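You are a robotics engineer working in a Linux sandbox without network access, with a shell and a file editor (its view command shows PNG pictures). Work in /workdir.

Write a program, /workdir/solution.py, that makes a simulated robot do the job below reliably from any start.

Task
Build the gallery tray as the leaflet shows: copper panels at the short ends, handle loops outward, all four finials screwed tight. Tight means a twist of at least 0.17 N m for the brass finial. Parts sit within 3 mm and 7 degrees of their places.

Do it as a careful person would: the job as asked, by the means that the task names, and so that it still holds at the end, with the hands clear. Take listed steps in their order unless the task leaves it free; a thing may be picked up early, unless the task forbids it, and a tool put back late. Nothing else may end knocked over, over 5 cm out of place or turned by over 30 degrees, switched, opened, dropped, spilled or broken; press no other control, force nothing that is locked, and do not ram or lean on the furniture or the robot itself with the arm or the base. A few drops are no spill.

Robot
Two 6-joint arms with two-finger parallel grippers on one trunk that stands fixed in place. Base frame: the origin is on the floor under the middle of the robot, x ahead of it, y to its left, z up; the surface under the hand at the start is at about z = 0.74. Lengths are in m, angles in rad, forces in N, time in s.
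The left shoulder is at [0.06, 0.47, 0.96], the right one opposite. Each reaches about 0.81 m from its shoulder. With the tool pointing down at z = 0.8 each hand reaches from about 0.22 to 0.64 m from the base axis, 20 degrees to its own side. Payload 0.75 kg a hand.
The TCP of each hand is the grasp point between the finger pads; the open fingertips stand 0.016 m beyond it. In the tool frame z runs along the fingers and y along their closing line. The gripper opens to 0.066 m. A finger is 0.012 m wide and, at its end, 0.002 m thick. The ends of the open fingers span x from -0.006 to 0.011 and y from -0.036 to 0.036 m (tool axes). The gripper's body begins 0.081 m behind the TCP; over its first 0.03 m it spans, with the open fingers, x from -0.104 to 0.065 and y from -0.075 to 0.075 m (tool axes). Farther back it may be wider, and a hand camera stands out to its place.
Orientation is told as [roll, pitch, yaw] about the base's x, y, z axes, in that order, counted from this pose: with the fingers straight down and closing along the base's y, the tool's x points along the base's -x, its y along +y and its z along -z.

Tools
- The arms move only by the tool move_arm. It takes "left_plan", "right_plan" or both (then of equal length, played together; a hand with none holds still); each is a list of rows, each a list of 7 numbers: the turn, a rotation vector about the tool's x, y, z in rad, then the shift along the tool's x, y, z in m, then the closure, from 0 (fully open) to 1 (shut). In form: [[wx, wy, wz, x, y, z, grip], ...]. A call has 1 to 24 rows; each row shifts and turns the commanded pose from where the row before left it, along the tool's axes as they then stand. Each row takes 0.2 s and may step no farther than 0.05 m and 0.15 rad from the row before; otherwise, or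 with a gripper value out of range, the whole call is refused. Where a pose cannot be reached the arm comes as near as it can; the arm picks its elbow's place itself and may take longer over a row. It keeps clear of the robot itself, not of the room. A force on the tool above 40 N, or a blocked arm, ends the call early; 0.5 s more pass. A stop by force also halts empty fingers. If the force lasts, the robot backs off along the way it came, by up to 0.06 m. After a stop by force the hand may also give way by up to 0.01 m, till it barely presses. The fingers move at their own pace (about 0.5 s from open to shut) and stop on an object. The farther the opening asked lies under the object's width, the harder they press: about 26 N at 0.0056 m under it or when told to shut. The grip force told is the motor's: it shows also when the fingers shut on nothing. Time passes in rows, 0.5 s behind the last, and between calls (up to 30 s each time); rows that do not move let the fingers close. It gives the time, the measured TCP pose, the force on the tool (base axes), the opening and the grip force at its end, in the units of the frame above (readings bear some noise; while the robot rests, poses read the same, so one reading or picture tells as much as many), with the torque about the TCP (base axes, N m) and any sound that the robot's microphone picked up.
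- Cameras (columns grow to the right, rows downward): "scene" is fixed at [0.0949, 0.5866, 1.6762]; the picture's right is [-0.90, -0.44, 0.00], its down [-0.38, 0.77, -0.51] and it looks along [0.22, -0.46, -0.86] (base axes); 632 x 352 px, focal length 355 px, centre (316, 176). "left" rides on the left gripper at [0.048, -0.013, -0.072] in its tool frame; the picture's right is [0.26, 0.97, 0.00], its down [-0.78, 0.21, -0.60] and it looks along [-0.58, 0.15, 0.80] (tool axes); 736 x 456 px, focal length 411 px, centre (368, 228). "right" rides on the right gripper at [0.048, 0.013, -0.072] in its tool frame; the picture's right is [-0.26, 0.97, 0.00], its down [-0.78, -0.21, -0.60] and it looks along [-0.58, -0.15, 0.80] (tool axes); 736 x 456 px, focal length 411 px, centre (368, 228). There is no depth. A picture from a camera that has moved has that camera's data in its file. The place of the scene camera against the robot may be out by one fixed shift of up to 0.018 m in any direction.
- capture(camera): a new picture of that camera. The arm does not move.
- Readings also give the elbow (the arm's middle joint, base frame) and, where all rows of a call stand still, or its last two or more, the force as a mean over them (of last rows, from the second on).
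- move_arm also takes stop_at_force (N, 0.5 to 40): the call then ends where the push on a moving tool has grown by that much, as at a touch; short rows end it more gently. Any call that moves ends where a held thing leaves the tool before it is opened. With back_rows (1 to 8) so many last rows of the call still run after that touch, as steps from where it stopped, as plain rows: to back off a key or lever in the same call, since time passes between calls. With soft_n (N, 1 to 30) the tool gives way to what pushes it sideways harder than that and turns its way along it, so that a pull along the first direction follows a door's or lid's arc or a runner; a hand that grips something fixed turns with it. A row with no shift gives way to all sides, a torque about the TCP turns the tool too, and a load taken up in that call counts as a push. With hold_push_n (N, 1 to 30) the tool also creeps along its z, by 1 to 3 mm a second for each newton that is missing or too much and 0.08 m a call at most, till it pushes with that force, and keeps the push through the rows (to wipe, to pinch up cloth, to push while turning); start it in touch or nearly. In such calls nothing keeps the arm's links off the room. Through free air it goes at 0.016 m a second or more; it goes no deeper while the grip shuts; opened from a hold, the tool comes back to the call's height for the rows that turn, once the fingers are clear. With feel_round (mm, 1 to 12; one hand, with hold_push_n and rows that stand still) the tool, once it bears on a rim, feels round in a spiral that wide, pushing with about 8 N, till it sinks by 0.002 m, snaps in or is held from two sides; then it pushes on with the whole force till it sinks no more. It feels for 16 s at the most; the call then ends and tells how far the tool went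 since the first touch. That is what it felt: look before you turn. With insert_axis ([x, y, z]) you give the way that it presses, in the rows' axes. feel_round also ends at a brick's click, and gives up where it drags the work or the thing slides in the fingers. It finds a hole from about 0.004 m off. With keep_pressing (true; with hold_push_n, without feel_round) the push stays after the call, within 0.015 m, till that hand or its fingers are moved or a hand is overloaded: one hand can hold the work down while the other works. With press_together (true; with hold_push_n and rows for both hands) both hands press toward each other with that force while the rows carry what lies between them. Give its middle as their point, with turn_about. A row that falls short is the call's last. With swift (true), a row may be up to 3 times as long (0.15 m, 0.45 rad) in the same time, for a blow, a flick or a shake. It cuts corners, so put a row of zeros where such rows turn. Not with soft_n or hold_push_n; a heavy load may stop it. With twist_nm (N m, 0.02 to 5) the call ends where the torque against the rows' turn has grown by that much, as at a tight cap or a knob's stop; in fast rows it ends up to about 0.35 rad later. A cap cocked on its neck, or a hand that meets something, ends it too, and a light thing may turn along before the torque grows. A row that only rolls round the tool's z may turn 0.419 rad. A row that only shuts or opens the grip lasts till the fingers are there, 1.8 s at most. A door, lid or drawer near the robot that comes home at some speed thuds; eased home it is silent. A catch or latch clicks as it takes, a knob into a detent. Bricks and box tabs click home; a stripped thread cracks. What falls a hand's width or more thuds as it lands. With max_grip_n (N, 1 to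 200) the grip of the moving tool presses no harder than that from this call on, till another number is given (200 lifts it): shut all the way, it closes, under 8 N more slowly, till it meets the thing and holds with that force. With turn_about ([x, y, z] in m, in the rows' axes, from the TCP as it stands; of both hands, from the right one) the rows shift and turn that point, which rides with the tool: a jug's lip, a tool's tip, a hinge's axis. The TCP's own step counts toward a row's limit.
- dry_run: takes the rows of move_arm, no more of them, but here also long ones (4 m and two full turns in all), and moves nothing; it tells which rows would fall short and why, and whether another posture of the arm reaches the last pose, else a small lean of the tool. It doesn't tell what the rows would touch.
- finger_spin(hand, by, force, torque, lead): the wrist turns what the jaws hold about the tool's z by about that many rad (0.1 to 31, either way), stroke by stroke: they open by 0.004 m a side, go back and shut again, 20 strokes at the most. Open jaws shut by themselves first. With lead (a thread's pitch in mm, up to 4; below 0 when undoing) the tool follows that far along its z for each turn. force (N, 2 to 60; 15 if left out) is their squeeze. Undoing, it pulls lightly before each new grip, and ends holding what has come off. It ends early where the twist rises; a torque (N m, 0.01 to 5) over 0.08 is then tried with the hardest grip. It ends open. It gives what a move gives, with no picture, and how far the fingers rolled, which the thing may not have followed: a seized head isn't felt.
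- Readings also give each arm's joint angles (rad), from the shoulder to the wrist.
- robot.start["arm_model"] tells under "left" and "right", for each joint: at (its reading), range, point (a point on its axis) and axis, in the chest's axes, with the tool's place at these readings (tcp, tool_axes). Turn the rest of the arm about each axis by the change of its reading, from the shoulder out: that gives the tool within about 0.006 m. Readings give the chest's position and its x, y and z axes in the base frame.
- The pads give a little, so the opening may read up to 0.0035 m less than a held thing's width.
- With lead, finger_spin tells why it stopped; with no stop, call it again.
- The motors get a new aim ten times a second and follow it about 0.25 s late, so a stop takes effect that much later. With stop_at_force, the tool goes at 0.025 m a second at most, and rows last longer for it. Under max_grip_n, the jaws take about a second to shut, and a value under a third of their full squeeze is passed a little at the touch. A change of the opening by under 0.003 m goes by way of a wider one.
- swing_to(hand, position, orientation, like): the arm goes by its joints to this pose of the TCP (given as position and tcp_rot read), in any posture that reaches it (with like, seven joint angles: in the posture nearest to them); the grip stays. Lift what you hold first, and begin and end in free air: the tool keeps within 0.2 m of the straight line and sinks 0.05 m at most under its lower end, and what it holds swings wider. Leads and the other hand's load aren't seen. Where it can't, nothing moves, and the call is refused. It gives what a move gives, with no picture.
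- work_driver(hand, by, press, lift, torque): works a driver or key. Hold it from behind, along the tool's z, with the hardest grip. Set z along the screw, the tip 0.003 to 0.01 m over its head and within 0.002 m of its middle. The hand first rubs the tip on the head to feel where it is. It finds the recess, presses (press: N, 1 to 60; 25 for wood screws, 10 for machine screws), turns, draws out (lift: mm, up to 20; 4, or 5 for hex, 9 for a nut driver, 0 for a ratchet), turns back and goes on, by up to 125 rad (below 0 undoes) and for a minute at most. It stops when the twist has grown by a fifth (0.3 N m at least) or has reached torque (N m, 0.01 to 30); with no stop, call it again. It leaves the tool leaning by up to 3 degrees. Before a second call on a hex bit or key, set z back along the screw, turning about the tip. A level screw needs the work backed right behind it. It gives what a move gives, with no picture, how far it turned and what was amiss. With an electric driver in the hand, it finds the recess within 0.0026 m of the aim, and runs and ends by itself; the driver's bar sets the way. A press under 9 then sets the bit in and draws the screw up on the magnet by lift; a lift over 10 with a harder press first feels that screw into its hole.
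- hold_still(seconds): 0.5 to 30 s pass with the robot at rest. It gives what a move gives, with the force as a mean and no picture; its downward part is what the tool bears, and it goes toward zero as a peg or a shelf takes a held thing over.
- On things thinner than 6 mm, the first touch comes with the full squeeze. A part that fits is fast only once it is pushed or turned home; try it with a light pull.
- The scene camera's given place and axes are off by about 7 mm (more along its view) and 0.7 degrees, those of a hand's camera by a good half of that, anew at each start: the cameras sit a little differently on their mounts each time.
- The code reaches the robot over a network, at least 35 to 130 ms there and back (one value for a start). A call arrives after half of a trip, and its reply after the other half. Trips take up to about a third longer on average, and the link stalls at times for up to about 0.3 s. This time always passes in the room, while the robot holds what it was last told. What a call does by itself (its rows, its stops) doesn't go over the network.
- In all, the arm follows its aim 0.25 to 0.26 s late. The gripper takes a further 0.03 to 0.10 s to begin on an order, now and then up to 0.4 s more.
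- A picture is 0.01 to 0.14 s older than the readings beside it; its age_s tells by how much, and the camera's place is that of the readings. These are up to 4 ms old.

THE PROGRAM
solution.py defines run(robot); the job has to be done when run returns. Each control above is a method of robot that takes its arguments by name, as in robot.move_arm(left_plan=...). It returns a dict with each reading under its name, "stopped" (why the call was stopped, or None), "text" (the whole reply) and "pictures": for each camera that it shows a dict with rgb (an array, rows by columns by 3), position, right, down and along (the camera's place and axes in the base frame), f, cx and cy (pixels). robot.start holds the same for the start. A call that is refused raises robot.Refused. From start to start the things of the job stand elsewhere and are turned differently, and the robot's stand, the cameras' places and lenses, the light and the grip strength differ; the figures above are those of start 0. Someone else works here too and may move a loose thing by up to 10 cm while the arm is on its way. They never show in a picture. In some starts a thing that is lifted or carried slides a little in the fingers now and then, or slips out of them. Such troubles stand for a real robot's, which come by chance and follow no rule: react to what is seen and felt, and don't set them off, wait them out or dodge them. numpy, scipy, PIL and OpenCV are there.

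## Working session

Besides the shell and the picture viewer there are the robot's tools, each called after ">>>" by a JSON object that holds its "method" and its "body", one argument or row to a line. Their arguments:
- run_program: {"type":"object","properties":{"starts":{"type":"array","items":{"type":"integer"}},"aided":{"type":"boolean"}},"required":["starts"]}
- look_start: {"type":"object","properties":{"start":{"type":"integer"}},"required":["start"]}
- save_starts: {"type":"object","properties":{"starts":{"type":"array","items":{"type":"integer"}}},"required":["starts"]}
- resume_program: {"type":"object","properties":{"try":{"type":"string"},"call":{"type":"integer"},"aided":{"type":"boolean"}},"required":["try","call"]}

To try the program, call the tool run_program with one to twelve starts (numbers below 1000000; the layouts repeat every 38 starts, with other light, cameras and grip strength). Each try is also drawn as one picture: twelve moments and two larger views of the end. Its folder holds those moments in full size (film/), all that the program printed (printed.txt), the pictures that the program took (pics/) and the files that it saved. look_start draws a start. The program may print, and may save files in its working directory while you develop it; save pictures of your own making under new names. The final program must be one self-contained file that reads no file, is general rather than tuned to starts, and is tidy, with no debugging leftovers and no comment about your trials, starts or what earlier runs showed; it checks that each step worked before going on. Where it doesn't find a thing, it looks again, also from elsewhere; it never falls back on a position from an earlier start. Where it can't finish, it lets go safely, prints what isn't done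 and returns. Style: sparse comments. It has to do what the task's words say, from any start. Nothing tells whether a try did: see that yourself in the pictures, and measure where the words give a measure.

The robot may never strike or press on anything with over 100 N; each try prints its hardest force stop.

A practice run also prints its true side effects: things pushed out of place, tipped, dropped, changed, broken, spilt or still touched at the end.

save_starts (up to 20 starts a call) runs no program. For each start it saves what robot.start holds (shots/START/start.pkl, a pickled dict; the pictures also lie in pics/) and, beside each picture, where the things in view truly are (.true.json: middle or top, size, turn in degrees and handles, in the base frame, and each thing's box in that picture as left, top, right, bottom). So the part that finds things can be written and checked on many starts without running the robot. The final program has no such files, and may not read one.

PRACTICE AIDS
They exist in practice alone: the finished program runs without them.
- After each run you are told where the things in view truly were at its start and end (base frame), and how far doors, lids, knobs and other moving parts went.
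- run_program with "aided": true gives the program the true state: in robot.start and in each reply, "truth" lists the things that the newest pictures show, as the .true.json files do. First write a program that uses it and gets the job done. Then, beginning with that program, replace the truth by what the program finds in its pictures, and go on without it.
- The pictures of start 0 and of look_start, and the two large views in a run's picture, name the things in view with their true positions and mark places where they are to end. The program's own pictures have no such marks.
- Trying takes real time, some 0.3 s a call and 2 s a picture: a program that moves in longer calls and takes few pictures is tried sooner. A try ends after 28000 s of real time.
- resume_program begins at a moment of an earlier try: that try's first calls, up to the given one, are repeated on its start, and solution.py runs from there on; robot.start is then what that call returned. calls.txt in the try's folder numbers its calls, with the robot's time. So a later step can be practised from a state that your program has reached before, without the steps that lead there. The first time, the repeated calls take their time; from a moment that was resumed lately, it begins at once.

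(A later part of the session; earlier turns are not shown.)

View /workdir/tmp/a.png

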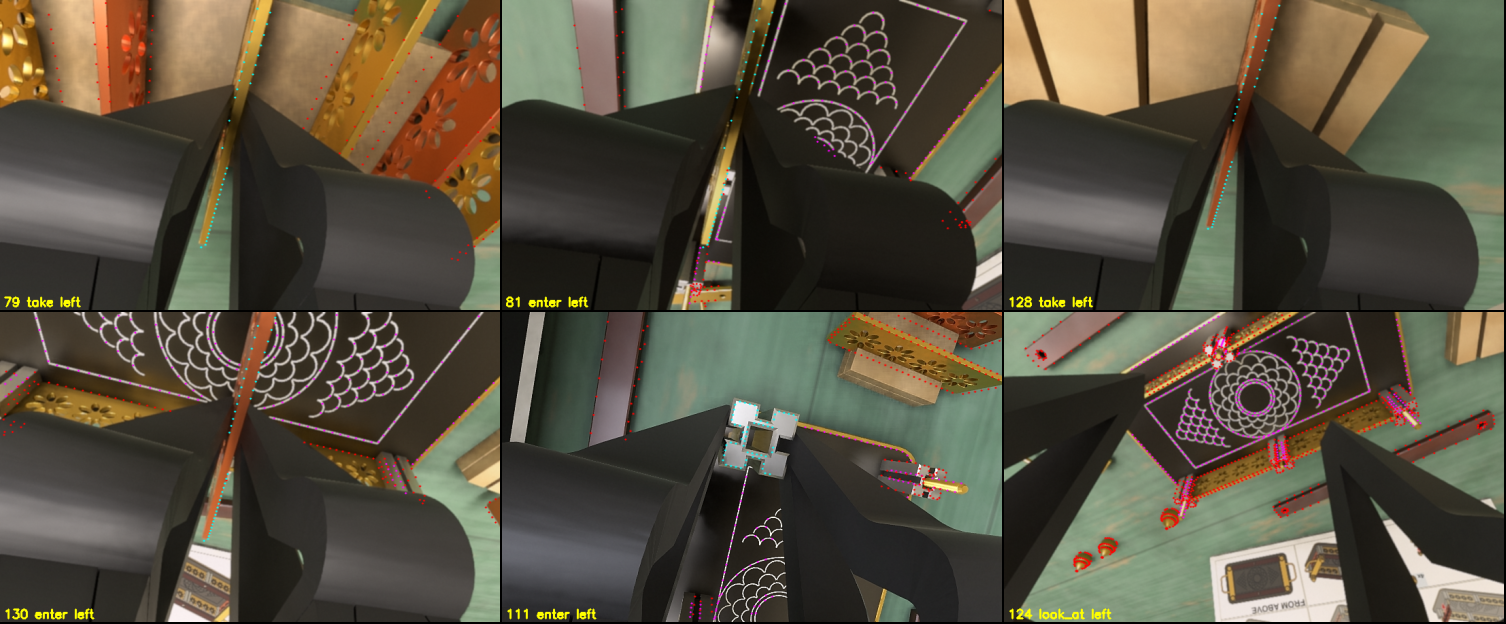

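```bash
cd /workdir && wc -l src/*.py dev/*.py && cat src/10_geom.py src/20_arm.py src/25_shapes.py
```

```text
   140 src/10_geom.py
   171 src/20_arm.py
   180 src/25_shapes.py
   326 src/30_vision.py
   126 src/40_calib.py
   141 src/45_scene.py
   110 src/50_plan.py
   106 src/60_job.py
   505 src/70_build.py
    21 dev/cal1.py
    19 dev/cal2.py
    24 dev/cal3.py
    51 dev/cal4.py
     3 dev/dump.py
     2 dev/e10.py
    10 dev/e11.py
    33 dev/e12.py
     9 dev/e13.py
    13 dev/e14.py
    30 dev/e15.py
    28 dev/e3.py
    28 dev/e4.py
    12 dev/e4a.py
    44 dev/e5.py
    29 dev/e6.py
    11 dev/e7.py
    16 dev/e8.py
    11 dev/e9.py
     7 dev/ed.py
     7 dev/grid.py
    64 dev/hooks.py
    11 dev/lag.py
    16 dev/lag2.py
     8 dev/lay.py
    68 dev/lib0.py
    36 dev/mock.py
    13 dev/mont.py
    75 dev/off.py
    22 dev/parfit.py
    12 dev/plot.py
    18 dev/reach.py
    13 dev/rect.py
    11 dev/show.py
    21 dev/sim.py
    16 dev/stats.py
    12 dev/sv.py
    63 dev/vis0.py
  2692 total
"""Builds the gallery tray with two arms, guided by the hand cameras.

Poses are 4x4 matrices in the base frame. A part's frame has its origin in the middle of its underside,
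x along its length and z up. The tray's frame lies in the middle of its upper face.
"""
import itertools
import time
from copy import copy
from functools import cache, cached_property, lru_cache

import cv2
import numpy as np
from scipy.optimize import linear_sum_assignment
from scipy.spatial.transform import Rotation

cv2.setNumThreads(1)
PI = np.pi
DEG = PI / 180
inv = np.linalg.inv
norm = np.linalg.norm


class Failed(Exception):
    """A step did not work."""


# ---------------------------------------------------------------- geometry

def rot_x(a):
    c, s = np.cos(a), np.sin(a)
    return np.array([[1, 0, 0], [0, c, -s], [0, s, c]])


def rot_y(a):
    c, s = np.cos(a), np.sin(a)
    return np.array([[c, 0, s], [0, 1, 0], [-s, 0, c]])


def rot_z(a):
    c, s = np.cos(a), np.sin(a)
    return np.array([[c, -s, 0], [s, c, 0], [0, 0, 1]])


def rot(vector):
    return cv2.Rodrigues(np.array(vector, float))[0]


def rotvec(T):
    return Rotation.from_matrix(T[:3, :3]).as_rotvec()


def angle(A, B):
    return np.arccos(np.clip(((A[:3, :3] * B[:3, :3]).sum() - 1) / 2, -1, 1))


def pose(R=np.eye(3), p=(0, 0, 0)):
    T = np.eye(4)
    T[:3, :3], T[:3, 3] = R, p
    return T


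def shift(x=0, y=0, z=0):
    return pose(p=(x, y, z))


def flat(x, y, z, yaw):
    return pose(rot_z(yaw), (x, y, z))


def twist(v):
    return pose(rot(v[:3]), v[3:])


def untwist(T):
    return np.r_[rotvec(T), T[:3, 3]]


def apply(T, points):
    return np.asarray(points, float) @ T[:3, :3].T + T[:3, 3]


def yaw_of(T):
    return np.arctan2(T[1, 0], T[0, 0])


def wrap(a, period=2 * PI):
    return (a + period / 2) % period - period / 2


def blend(A, B, u):
    return pose(A[:3, :3] @ rot(u * rotvec(inv(A) @ B)), A[:3, 3] + u * (B - A)[:3, 3])


def apart(A, B):
    return norm((A - B)[:3, 3])


# ---------------------------------------------------------------- kinematics

DOWN = np.diag([-1.0, 1.0, -1.0])
UPPER_ARM = np.array([0.06, 0, 0.3])
FOREARM, HAND = 0.3, 0.1997
REACH = 0.594
Q_MIN = np.array([-2.0, -1.5, 0.3, -2.0, 0.3, -2.95])
Q_MAX = np.array([2.0, 1.2, 2.95, 2.0, 2.12, 2.95])


def tool(p, yaw=0, tilt=0, roll=0):
    """Fingers down at p, leaning by tilt towards the direction yaw, which the camera faces."""
    return pose(rot_z(yaw) @ rot_y(-tilt) @ rot_x(roll) @ DOWN, p)


def forward(shoulder, q):
    upper = rot_z(q[0]) @ rot_y(q[1])
    fore = upper @ rot_y(q[2])
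    R = fore @ rot_z(q[3]) @ rot_y(q[4]) @ rot_z(q[5])
    return pose(R, shoulder + upper @ UPPER_ARM + fore[:, 2] * FOREARM + R[:, 2] * HAND)


def inverse(shoulder, T):
    w = T[:3, 3] - HAND * T[:3, 2] - shoulder
    a, b = norm(UPPER_ARM), FOREARM
    d = np.clip(norm(w), 0.05, a + b - 1e-6)
    waist, slope = np.arctan2(w[1], w[0]), np.arctan2(norm(w[:2]), w[2])
    upper = slope - np.arccos((a * a + d * d - b * b) / (2 * a * d)) - np.arctan2(UPPER_ARM[0], UPPER_ARM[2])
    fore = slope + np.arccos((b * b + d * d - a * a) / (2 * b * d))
    M = (rot_z(waist) @ rot_y(fore)).T @ T[:3, :3]
    return np.array([waist, upper, fore - upper, np.arctan2(M[1, 2], M[0, 2]),
                     np.arccos(np.clip(M[2, 2], -1, 1)), np.arctan2(M[2, 1], -M[2, 0])])


def gravity(q):
    """Rough torque of the arm's own weight on each joint."""
    fore = rot_y(q[1] + q[2])
    rolled = fore @ rot_z(q[3])
    elbow = (rot_y(q[1]) @ UPPER_ARM)[0]
    hand = rolled @ rot_y(q[4]) @ rot_z(q[5]) @ [-0.01, 0, 0.09]
    wrist = 7.35 * np.array([-hand[1], hand[0], 0])
    at_elbow = wrist[1] + 3.53 * fore[0, 2]
    return np.array([0, at_elbow + 19.8 * elbow, at_elbow, wrist @ fore[:, 2], wrist @ rolled[:, 1], 0])


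# ---------------------------------------------------------------- arms

SAG = np.array([0, -0.0025, -0.0025, -0.010, -0.006, 0])
FRICTION = np.array([0.0022, 0.0145, 0.0075, 0.0024, 0.003, 0.0024])
REVERSAL = np.array([0.0015, 0.003, 0.003, 0.0015, 0.0015, 0.0015])
OPEN = 0.066


class Arm:
    """One arm. Its methods take true poses and allow for calibration, sag and friction."""

    def __init__(self, robot, name):
        self.robot, self.name = robot, name
        self.side = 1 if name == "left" else -1
        start = robot.start
        self.shoulder = np.round(np.add(start["arm_model"][name]["point"][1], start["chest position"]), 3)
        self.read(start)
        data = start["pictures"][name]
        self.mount = pose((inv(self.reading) @ camera_pose(data))[:3, :3], (0.04835, -0.0128 * self.side, -0.07235))
        self.camera_bias = data["position"] - (self.reading @ self.mount)[:3, 3]
        self.lens = data["f"], np.array([data["cx"], data["cy"]]) - 0.5, np.array(np.shape(data["rgb"])[1::-1])
        self.calibrate(np.zeros(18))
        self.aim = self.reading
        self.goal = self.q
        self.trend = np.zeros(6)
        self.trim = np.zeros(6)
        self.grip = 0.0
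        self.part, self.hold = None, None
        self.in_step = False

    def calibrate(self, errors):
        """Takes six joint offsets, the twist of the arm's foot and the twist of its camera."""
        self.offsets = errors[:6]
        self.foot = shift(*self.shoulder) @ twist(errors[6:12]) @ shift(*-self.shoulder)
        self.to_foot = inv(self.foot)
        self.eye = self.mount @ twist(errors[12:])

    def read(self, reply):
        n = self.name
        R = Rotation.from_euler("xyz", reply[n + "_tcp_rot"]).as_matrix() @ DOWN
        self.reading = pose(R, reply[n + "_position"])
        self.q = inverse(self.shoulder, self.reading)
        self.gap = reply[n + "_finger_gap"]
        self.force = np.array(reply[n + "_ft_force"])
        self.twist = -np.dot(reply[n + "_torque"], R[:, 2])
        self.reply = reply

    def true_pose(self, q):
        return self.foot @ forward(self.shoulder, q + self.offsets)

    @property
    def tcp(self):
        return self.true_pose(self.q)

    def motors(self, T):
        return inverse(self.shoulder, self.to_foot @ T) - self.offsets

    def stretch(self, T):
        return norm((self.to_foot @ T)[:3] @ [0, 0, -HAND, 1] - self.shoulder)

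    def reaches(self, T, spare=0.0):
        if not 0.13 < self.stretch(T) < REACH - spare:
            return False
        q = self.motors(T)
        return bool((q > Q_MIN).all() and (q < Q_MAX).all())

    def command(self, q):
        self.trend = np.clip(self.trend + (q - self.goal) / REVERSAL, -1, 1)
        self.goal = q
        ask = q + SAG * gravity(q) + FRICTION * self.trend + self.trim
        return forward(self.shoulder, np.clip(ask, Q_MIN - 0.07, Q_MAX + [0, 0.02, 0.07, 0.07, 0.07, 0.07]))

    def send(self, aims):
        rows = []
        for T in aims:
            n = int(max(apart(self.aim, T) / 0.0495, angle(self.aim, T) / 0.149)) + 1
            for step in [blend(self.aim, T, (i + 1) / n) for i in range(n)]:
                rows.append([*untwist(inv(self.aim) @ step).tolist(), float(self.grip)])
                self.aim = step
        for i in range(0, len(rows), 24):
            self.read(self.robot.move_arm(**{self.name + "_plan": rows[i:i + 24]}))
            if self.reply["stopped"]:
                break
        if self.reply["stopped"] or apart(self.tcp, self.true_pose(self.goal)) > 0.03:
            self.lose_step()
            raise Failed(self.reply["stopped"] or f"the {self.name} arm fell short")

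    def lose_step(self):
        self.aim, self.goal, self.in_step = self.reading, self.q, False
        self.trend, self.trim = np.zeros(6), -SAG * gravity(self.q)

    def get_in_step(self, T=None):
        """An absolute move in free air, after which the commanded pose is known again."""
        self.trim = self.trim / 2 * self.in_step
        aim = self.command(self.goal if T is None else self.motors(T))
        turn = Rotation.from_matrix(aim[:3, :3] @ DOWN).as_euler("xyz")
        try:
            self.read(self.robot.swing_to(hand=self.name, position=aim[:3, 3].tolist(), orientation=turn.tolist(),
                                          like=self.reply[self.name + "_joint angles"]))
            self.aim, self.in_step = aim, True
        except self.robot.Refused:
            self.send([aim])

    def follow(self, poses):
        self.send([self.command(self.motors(T)) for T in poses])

    def line(self, T, step=0.02, start=None):
        A = self.true_pose(self.goal) if start is None else start
        n = int(max(apart(A, T) / step, angle(A, T) / 0.12)) + 1
        return [blend(A, T, (i + 1) / n) for i in range(n)]

    def move(self, T, step=0.02):
        self.follow(self.line(T, step))

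    def arc(self, A, B):
        """Poses from A to B by way of the joints, never lower than the straight line."""
        a, b = self.motors(A), self.motors(B)
        path, last = [], A
        for u in np.linspace(0, 1, 241)[1:-1]:
            T = self.true_pose(a + u * (b - a))
            T[2, 3] = max(T[2, 3], A[2, 3] + u * (B[2, 3] - A[2, 3]))
            if apart(last, T) > 0.035 or angle(last, T) > 0.115:
                path.append(T)
                last = T
        return path + [B]

    def ease(self, T, step=0.01):
        """A short move in free air; what it misses by trims the moves that follow."""
        poses, self.goal = self.line(T, step), self.q
        self.follow(poses)
        self.trim = np.clip(self.trim + 0.35 * (self.goal - self.q), -0.012, 0.012)
        log('    ease', (self.tcp - T)[:3, 3] * 1e3, (self.q - self.goal) * 1e3, self.trim * 1e3)

    def drag(self, step):
        """A slow move against friction; what the joints lag by is added to their aim."""
        trim, poses = self.trim, self.line(shift(*step) @ self.true_pose(self.goal), 0.003)
        for T in poses:
            self.follow([T])
            log('    drag', (self.tcp - T)[:3, 3] * 1e3, self.trim * 1e3, self.force)
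            if norm(self.force) > 30:
                break
            self.trim = np.clip(self.trim + 0.6 * (self.goal - self.q), -0.08, 0.08)
        self.trim, self.goal = trim, self.q
        self.follow([self.tcp])

    def spread(self, gap):
        """Sets the opening for the next move."""
        self.grip = float(np.clip(1 - gap / OPEN, 0, 1))

    def fingers(self, gap):
        self.spread(gap)
        self.send([self.aim])

    def roll(self, turn, step=0.41, **limits):
        """Sets the fingers, then turns the last joint alone; returns why it was stopped, if it was."""
        n = int(np.ceil(abs(turn) / step))
        rows = [[0, 0, float(turn) / n if i else 0, 0, 0, 0, self.grip] for i in range(n + 1)]
        self.read(self.robot.move_arm(**{self.name + "_plan": rows}, **limits))
        self.aim, self.goal = self.aim @ flat(0, 0, 0, turn), self.goal + np.r_[0, 0, 0, 0, 0, turn]
        if self.reply["stopped"]:
            self.lose_step()
        return self.reply["stopped"]

    def look(self):
        time.sleep(0.35)  # lets the arm come to rest
        data = self.robot.capture(camera=self.name)["pictures"][self.name]
        self.reading = shift(*-self.camera_bias) @ camera_pose(data) @ inv(self.mount)
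        self.q = inverse(self.shoulder, self.reading)
        return Picture(data, self)


# ---------------------------------------------------------------- shapes
# They are drawn in mm. An edge sample is a row of: point, direction, the normals of the two faces that meet
# there, a radius if it is the outline of a round rod, and 1 if it is a painted line.

MM = 0.001
TABLE = 0.74
FLOOR = 0.010
X, Y, Z = np.eye(3)


def samples(points, along, faces, radius=0, line=0):
    out = np.zeros((len(points), 14))
    out[:, :3], out[:, 3:6], out[:, 6:9], out[:, 9:12], out[:, 12:] = points * MM, along, *faces, (radius * MM, line)
    return out


def segment(a, b, faces=(Z, Z), step=2.5, **kind):
    a, b = np.array(a, float), np.array(b, float)
    n = max(1, round(norm(b - a) / step))
    return samples(a + np.outer((np.arange(n) + 0.5) / n, b - a), (b - a) / norm(b - a), faces, **kind)


def ring(centre, r, faces=(0, 0), start=0, sweep=2 * PI, step=2.5, **kind):
    """A level circle; its faces are given by their normals' angles from the vertical."""
    n = max(4, round(sweep * r / step))
    a = start + sweep * (np.arange(n) + 0.5) / n
    out = np.c_[np.cos(a), np.sin(a), 0 * a]
    normals = [out * np.sin(f * DEG) + Z * np.cos(f * DEG) for f in faces]
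    return samples(np.add(centre, r * out), np.cross(Z, out), normals, **kind)


def rod(a, b, radius):
    return np.vstack([segment(a, b, (9 * Z, -9 * Z), radius=s * radius) for s in (1, -1)])


def moved(T, edges):
    turned = (edges[:, 3:12].reshape(-1, 3) @ T[:3, :3].T).reshape(-1, 9)
    return np.c_[apply(T, edges[:, :3]), turned, edges[:, 12:]]


def around(count, *edges):
    return np.vstack([moved(flat(0, 0, 0, 2 * PI * k / count), np.vstack(edges)) for k in range(count)])


def upside_down(height):
    return pose(rot_x(PI), (0, 0, height * MM))


def both_ways_up(height, *edges):
    return np.vstack([*edges, moved(upside_down(height), np.vstack(edges))])


def slab(a, b, low, high, step=2.5):
    top = around(2, segment((1 - a, b, high), (a - 1, b, high), (Z, Y), step),
                 segment((a, 1 - b, high), (a, b - 1, high), (Z, X), step / 2))
    upright = [segment((a, s * b, low + 1), (a, s * b, high - 1), (X, s * Y), step) for s in (1, -1)]
    return np.vstack([both_ways_up(low + high, top), around(2, *upright)])


def box(a, b, low, high, x=0, y=0):
    """A box is a pose and its half sizes."""
    return shift(x * MM, y * MM, (low + high) / 2 * MM), np.array([a, b, (high - low) / 2]) * MM


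def grid(xs, ys, zs):
    return np.array(list(itertools.product(xs, ys, zs))) * MM


class Shape:
    """Edges to fit, points that show its colour, boxes that it fills, and the poses in which it looks the same."""

    def __init__(self, name, colour, edges, marks, boxes, turns=2, height=None):
        self.name, self.colour, self.edges, self.marks, self.boxes = name, colour, edges, marks, boxes
        self.sharp_edges = edges[edges[:, 12] == 0]
        self.alike = [flat(0, 0, 0, 2 * PI * k / turns) for k in range(turns)]
        if height:
            self.alike += [S @ upside_down(height) for S in self.alike]
        corners = grid(*[(-1000, 1000)] * 3)
        self.corners = np.vstack([apply(T, corners * half) for T, half in boxes])
        self.middle = (self.corners.max(0) + self.corners.min(0)) / 2
        self.half = self.corners.max(0) - self.middle

    def solid(self, T):
        return [(T @ B, half) for B, half in self.boxes]

    def heights(self, T):
        z = apply(T, self.corners)[:, 2]
        return z.min(), z.max()

    def marks_at(self, T):
        """Steel shows its own colour only on top; its sides mirror the table."""
        if self.colour != "steel":
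            return self.marks
        up = np.trunc((self.marks - self.middle) / self.half * 1.01) @ T[2, :3]
        return self.marks[up > up.max() - 0.01]


def post_shape():
    end = [segment((4.4, -3.5, 40), (4.4, 3.5, 40), step=1.5), segment((5.4, -2, 40), (5.4, 2, 40), step=2)]
    sides = [segment((10, 10, 2), (10, 10, 38), (X, Y), 4)]
    for s in (1, -1):
        end += [segment((9.4, s * 3, 40), (9.4, s * 9, 40), (Z, X), 1.5),
                segment((6, s * 2.7, 40), (9, s * 2.7, 40), step=1.5)]
        sides.append(segment((10, s * 2.1, 2), (10, s * 2.1, 38), (X, X), 5))
    edges = around(4, both_ways_up(40, *end), *sides)
    side = grid((-10, 10), (-6, 6), (4, 15, 25, 36))
    marks = np.vstack([grid((-7, -4.8, 4.8, 7), (-6.5, 6.5), (0, 40)), side, side[:, [1, 0, 2]]])
    return Shape("post", "steel", edges, marks, [box(10, 10, 0, 40)], 4, 40)


def panel_shape(metal):
    a = np.arange(8) * PI / 4
    along = np.c_[-3.9 * np.sin(a), 2.1 * np.cos(a), 0 * a]
    petal = samples(np.c_[7.9 + 3.9 * np.cos(a), 2.1 * np.sin(a), 0 * a], along / norm(along, axis=1)[:, None], (Z, Z))
    flower = around(8, moved(flat(0, 0, 0, PI / 8), petal))
    face = [moved(pose(rot_x(PI / 2), np.array([x, -1.5, 19.5]) * MM), flower) for x in (-37.5, -12.5, 12.5, 37.5)]
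    marks = np.vstack([grid(range(-52, 53, 13), [0], [36]), grid((-52, 52), [0], (4, 14, 25))])
    shape = Shape(metal + " panel", metal, slab(56, 1.5, 0, 39), marks, [box(56, 1.5, 0, 39)], 2, 39)
    shape.flowers = around(2, *face)
    return shape


def rail_shape():
    holes = [ring((x, 0, z), r, step=2) for x in (-125, 0, 125) for r, z in ((4.5, 9), (3.5, 8))]
    return Shape("rail", "wood", np.vstack([slab(137, 11, 0, 8.4, 6), both_ways_up(9, *holes)]),
                 grid(np.linspace(-133, 133, 12), (-7, 7), [9]), [box(137, 11, 0, 9)], 2, 9)


def handle_shape():
    loop = [rod((s * 35, 15, 12.3), (s * 34.5, 30, 15.5), 2.9) for s in (1, -1)]
    loop.append(rod((-18, 46.8, 19.3), (18, 46.8, 19.3), 2.9))
    holes = [ring((x, 0, 13), 3.6, step=1.2) for x in (-62.5, 62.5)]
    marks = np.vstack([grid(np.linspace(-70, 70, 6), (-8, 8), [13]), grid((-35, 35), (19, 24, 29), [14.5]),
                       grid(np.linspace(-18, 18, 6), [46.8], [19.3])])
    boxes = [box(74.5, 12, 9, 13), box(50, 10, 0, 9), box(33, 2.5, 17, 22, y=47)]
    boxes += [box(2.5, 16, 11, 20, x, 28) for x in (-35, 35)]
    return Shape("handle", "brass", np.vstack([slab(74.4, 11.8, 9.2, 13, 4), *loop, *holes]), marks, boxes, 1)


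def finial_shape():
    edges = np.vstack([ring((0, 0, 0), 11.4, (90, 180), step=1.5), ring((0, 0, 11.3), 11.8, (0, 90), step=1.5),
                       ring((0, 0, 16.8), 7.6, step=1.5, radius=1.5), ring((0, 0, 28), 0.9, step=0.7),
                       rod((0, 0, 1), (0, 0, 11), 11.9)])
    marks = np.vstack([ring((0, 0, z), 9.5, step=8)[:, :3] for z in (2, 11)] + [[0, 0, 24 * MM]])
    return Shape("finial", "brass", edges, marks, [box(10, 10, 0, 12), box(7, 7, 12, 20), box(2, 2, 20, 28)], 12)


def tray_shape():
    line = {"line": 1, "step": 3}
    frame = around(2, segment((-108, 47, 0), (108, 47, 0), **line), segment((108, -47, 0), (108, 47, 0), **line))
    scales = [ring((53 + 8 * k, (j - (5 - k) / 2) * 13, 0), 6.4, start=-1.15, sweep=2.3, line=1, step=4)
              for k in range(6) for j in range(6 - k)]
    rim = around(2, segment((-127, 82.1, -0.2), (127, 82.1, -0.2)), segment((144.7, -64, -0.2), (144.7, 64, -0.2)),
                 *[ring((s * 126.7, 64.1, -0.2), 18, start=(1 - s) * PI / 4, sweep=PI / 2) for s in (1, -1)])
    studs, boxes = [], [box(147, 84.5, -10, 0)]
    for x, y in STUDS:
        top = 65 if x else 47.5
        stud = np.vstack([around(4, segment((3.2, 3.2, 1), (3.2, 3.2, 37), (X, Y))),
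                          rod((0, 0, 40), (0, 0, top - 2), 2.7)])
        studs.append(moved(shift(x * MM, y * MM), stud))
        boxes.append(box(2.8, 2.8, 0, top, x, y))
    inlay = np.vstack([frame, around(2, *scales)] + [ring((0, 0, 0), r, **line) for r in (47, 20, 16.9)])
    shape = Shape("tray", None, np.vstack([inlay, rim, *studs]), None, boxes)
    shape.inlay, shape.border = inlay, np.vstack([frame, rim[::2]])
    return shape


STUDS = [(x, y) for x in (-125, 0, 125) for y in (-62.5, 62.5)]
TRAY, POST, RAIL, HANDLE, FINIAL = tray_shape(), post_shape(), rail_shape(), handle_shape(), finial_shape()
BRASS, COPPER = panel_shape("brass"), panel_shape("copper")

# Two convex pieces of a finger; y counts outward from its pad.
FINGER = [np.array(piece) * MM for piece in (
    [(8.5, 0, 16.5), (8.5, 2, 16.5), (-2, 0, 16.5), (-2, 2, 16.5), (15, 3, -27), (15, 20, -27), (-32, 5, -42),
     (-32, 24, -42), (5, 4, -55), (5, 26, -55), (-25, 4, -58)],
    [(x, y, z) for x, z, inner, outer in ((15, -27, 3, 20), (20.5, -35, 4.5, 24), (23.5, -43, 5, 27), (23, -51, 5.5, 27),
                                          (19, -57, 5.5, 27), (8, -75, 6, 27), (-10, -75, 6, 27))
     for y in (inner, outer)])]
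```

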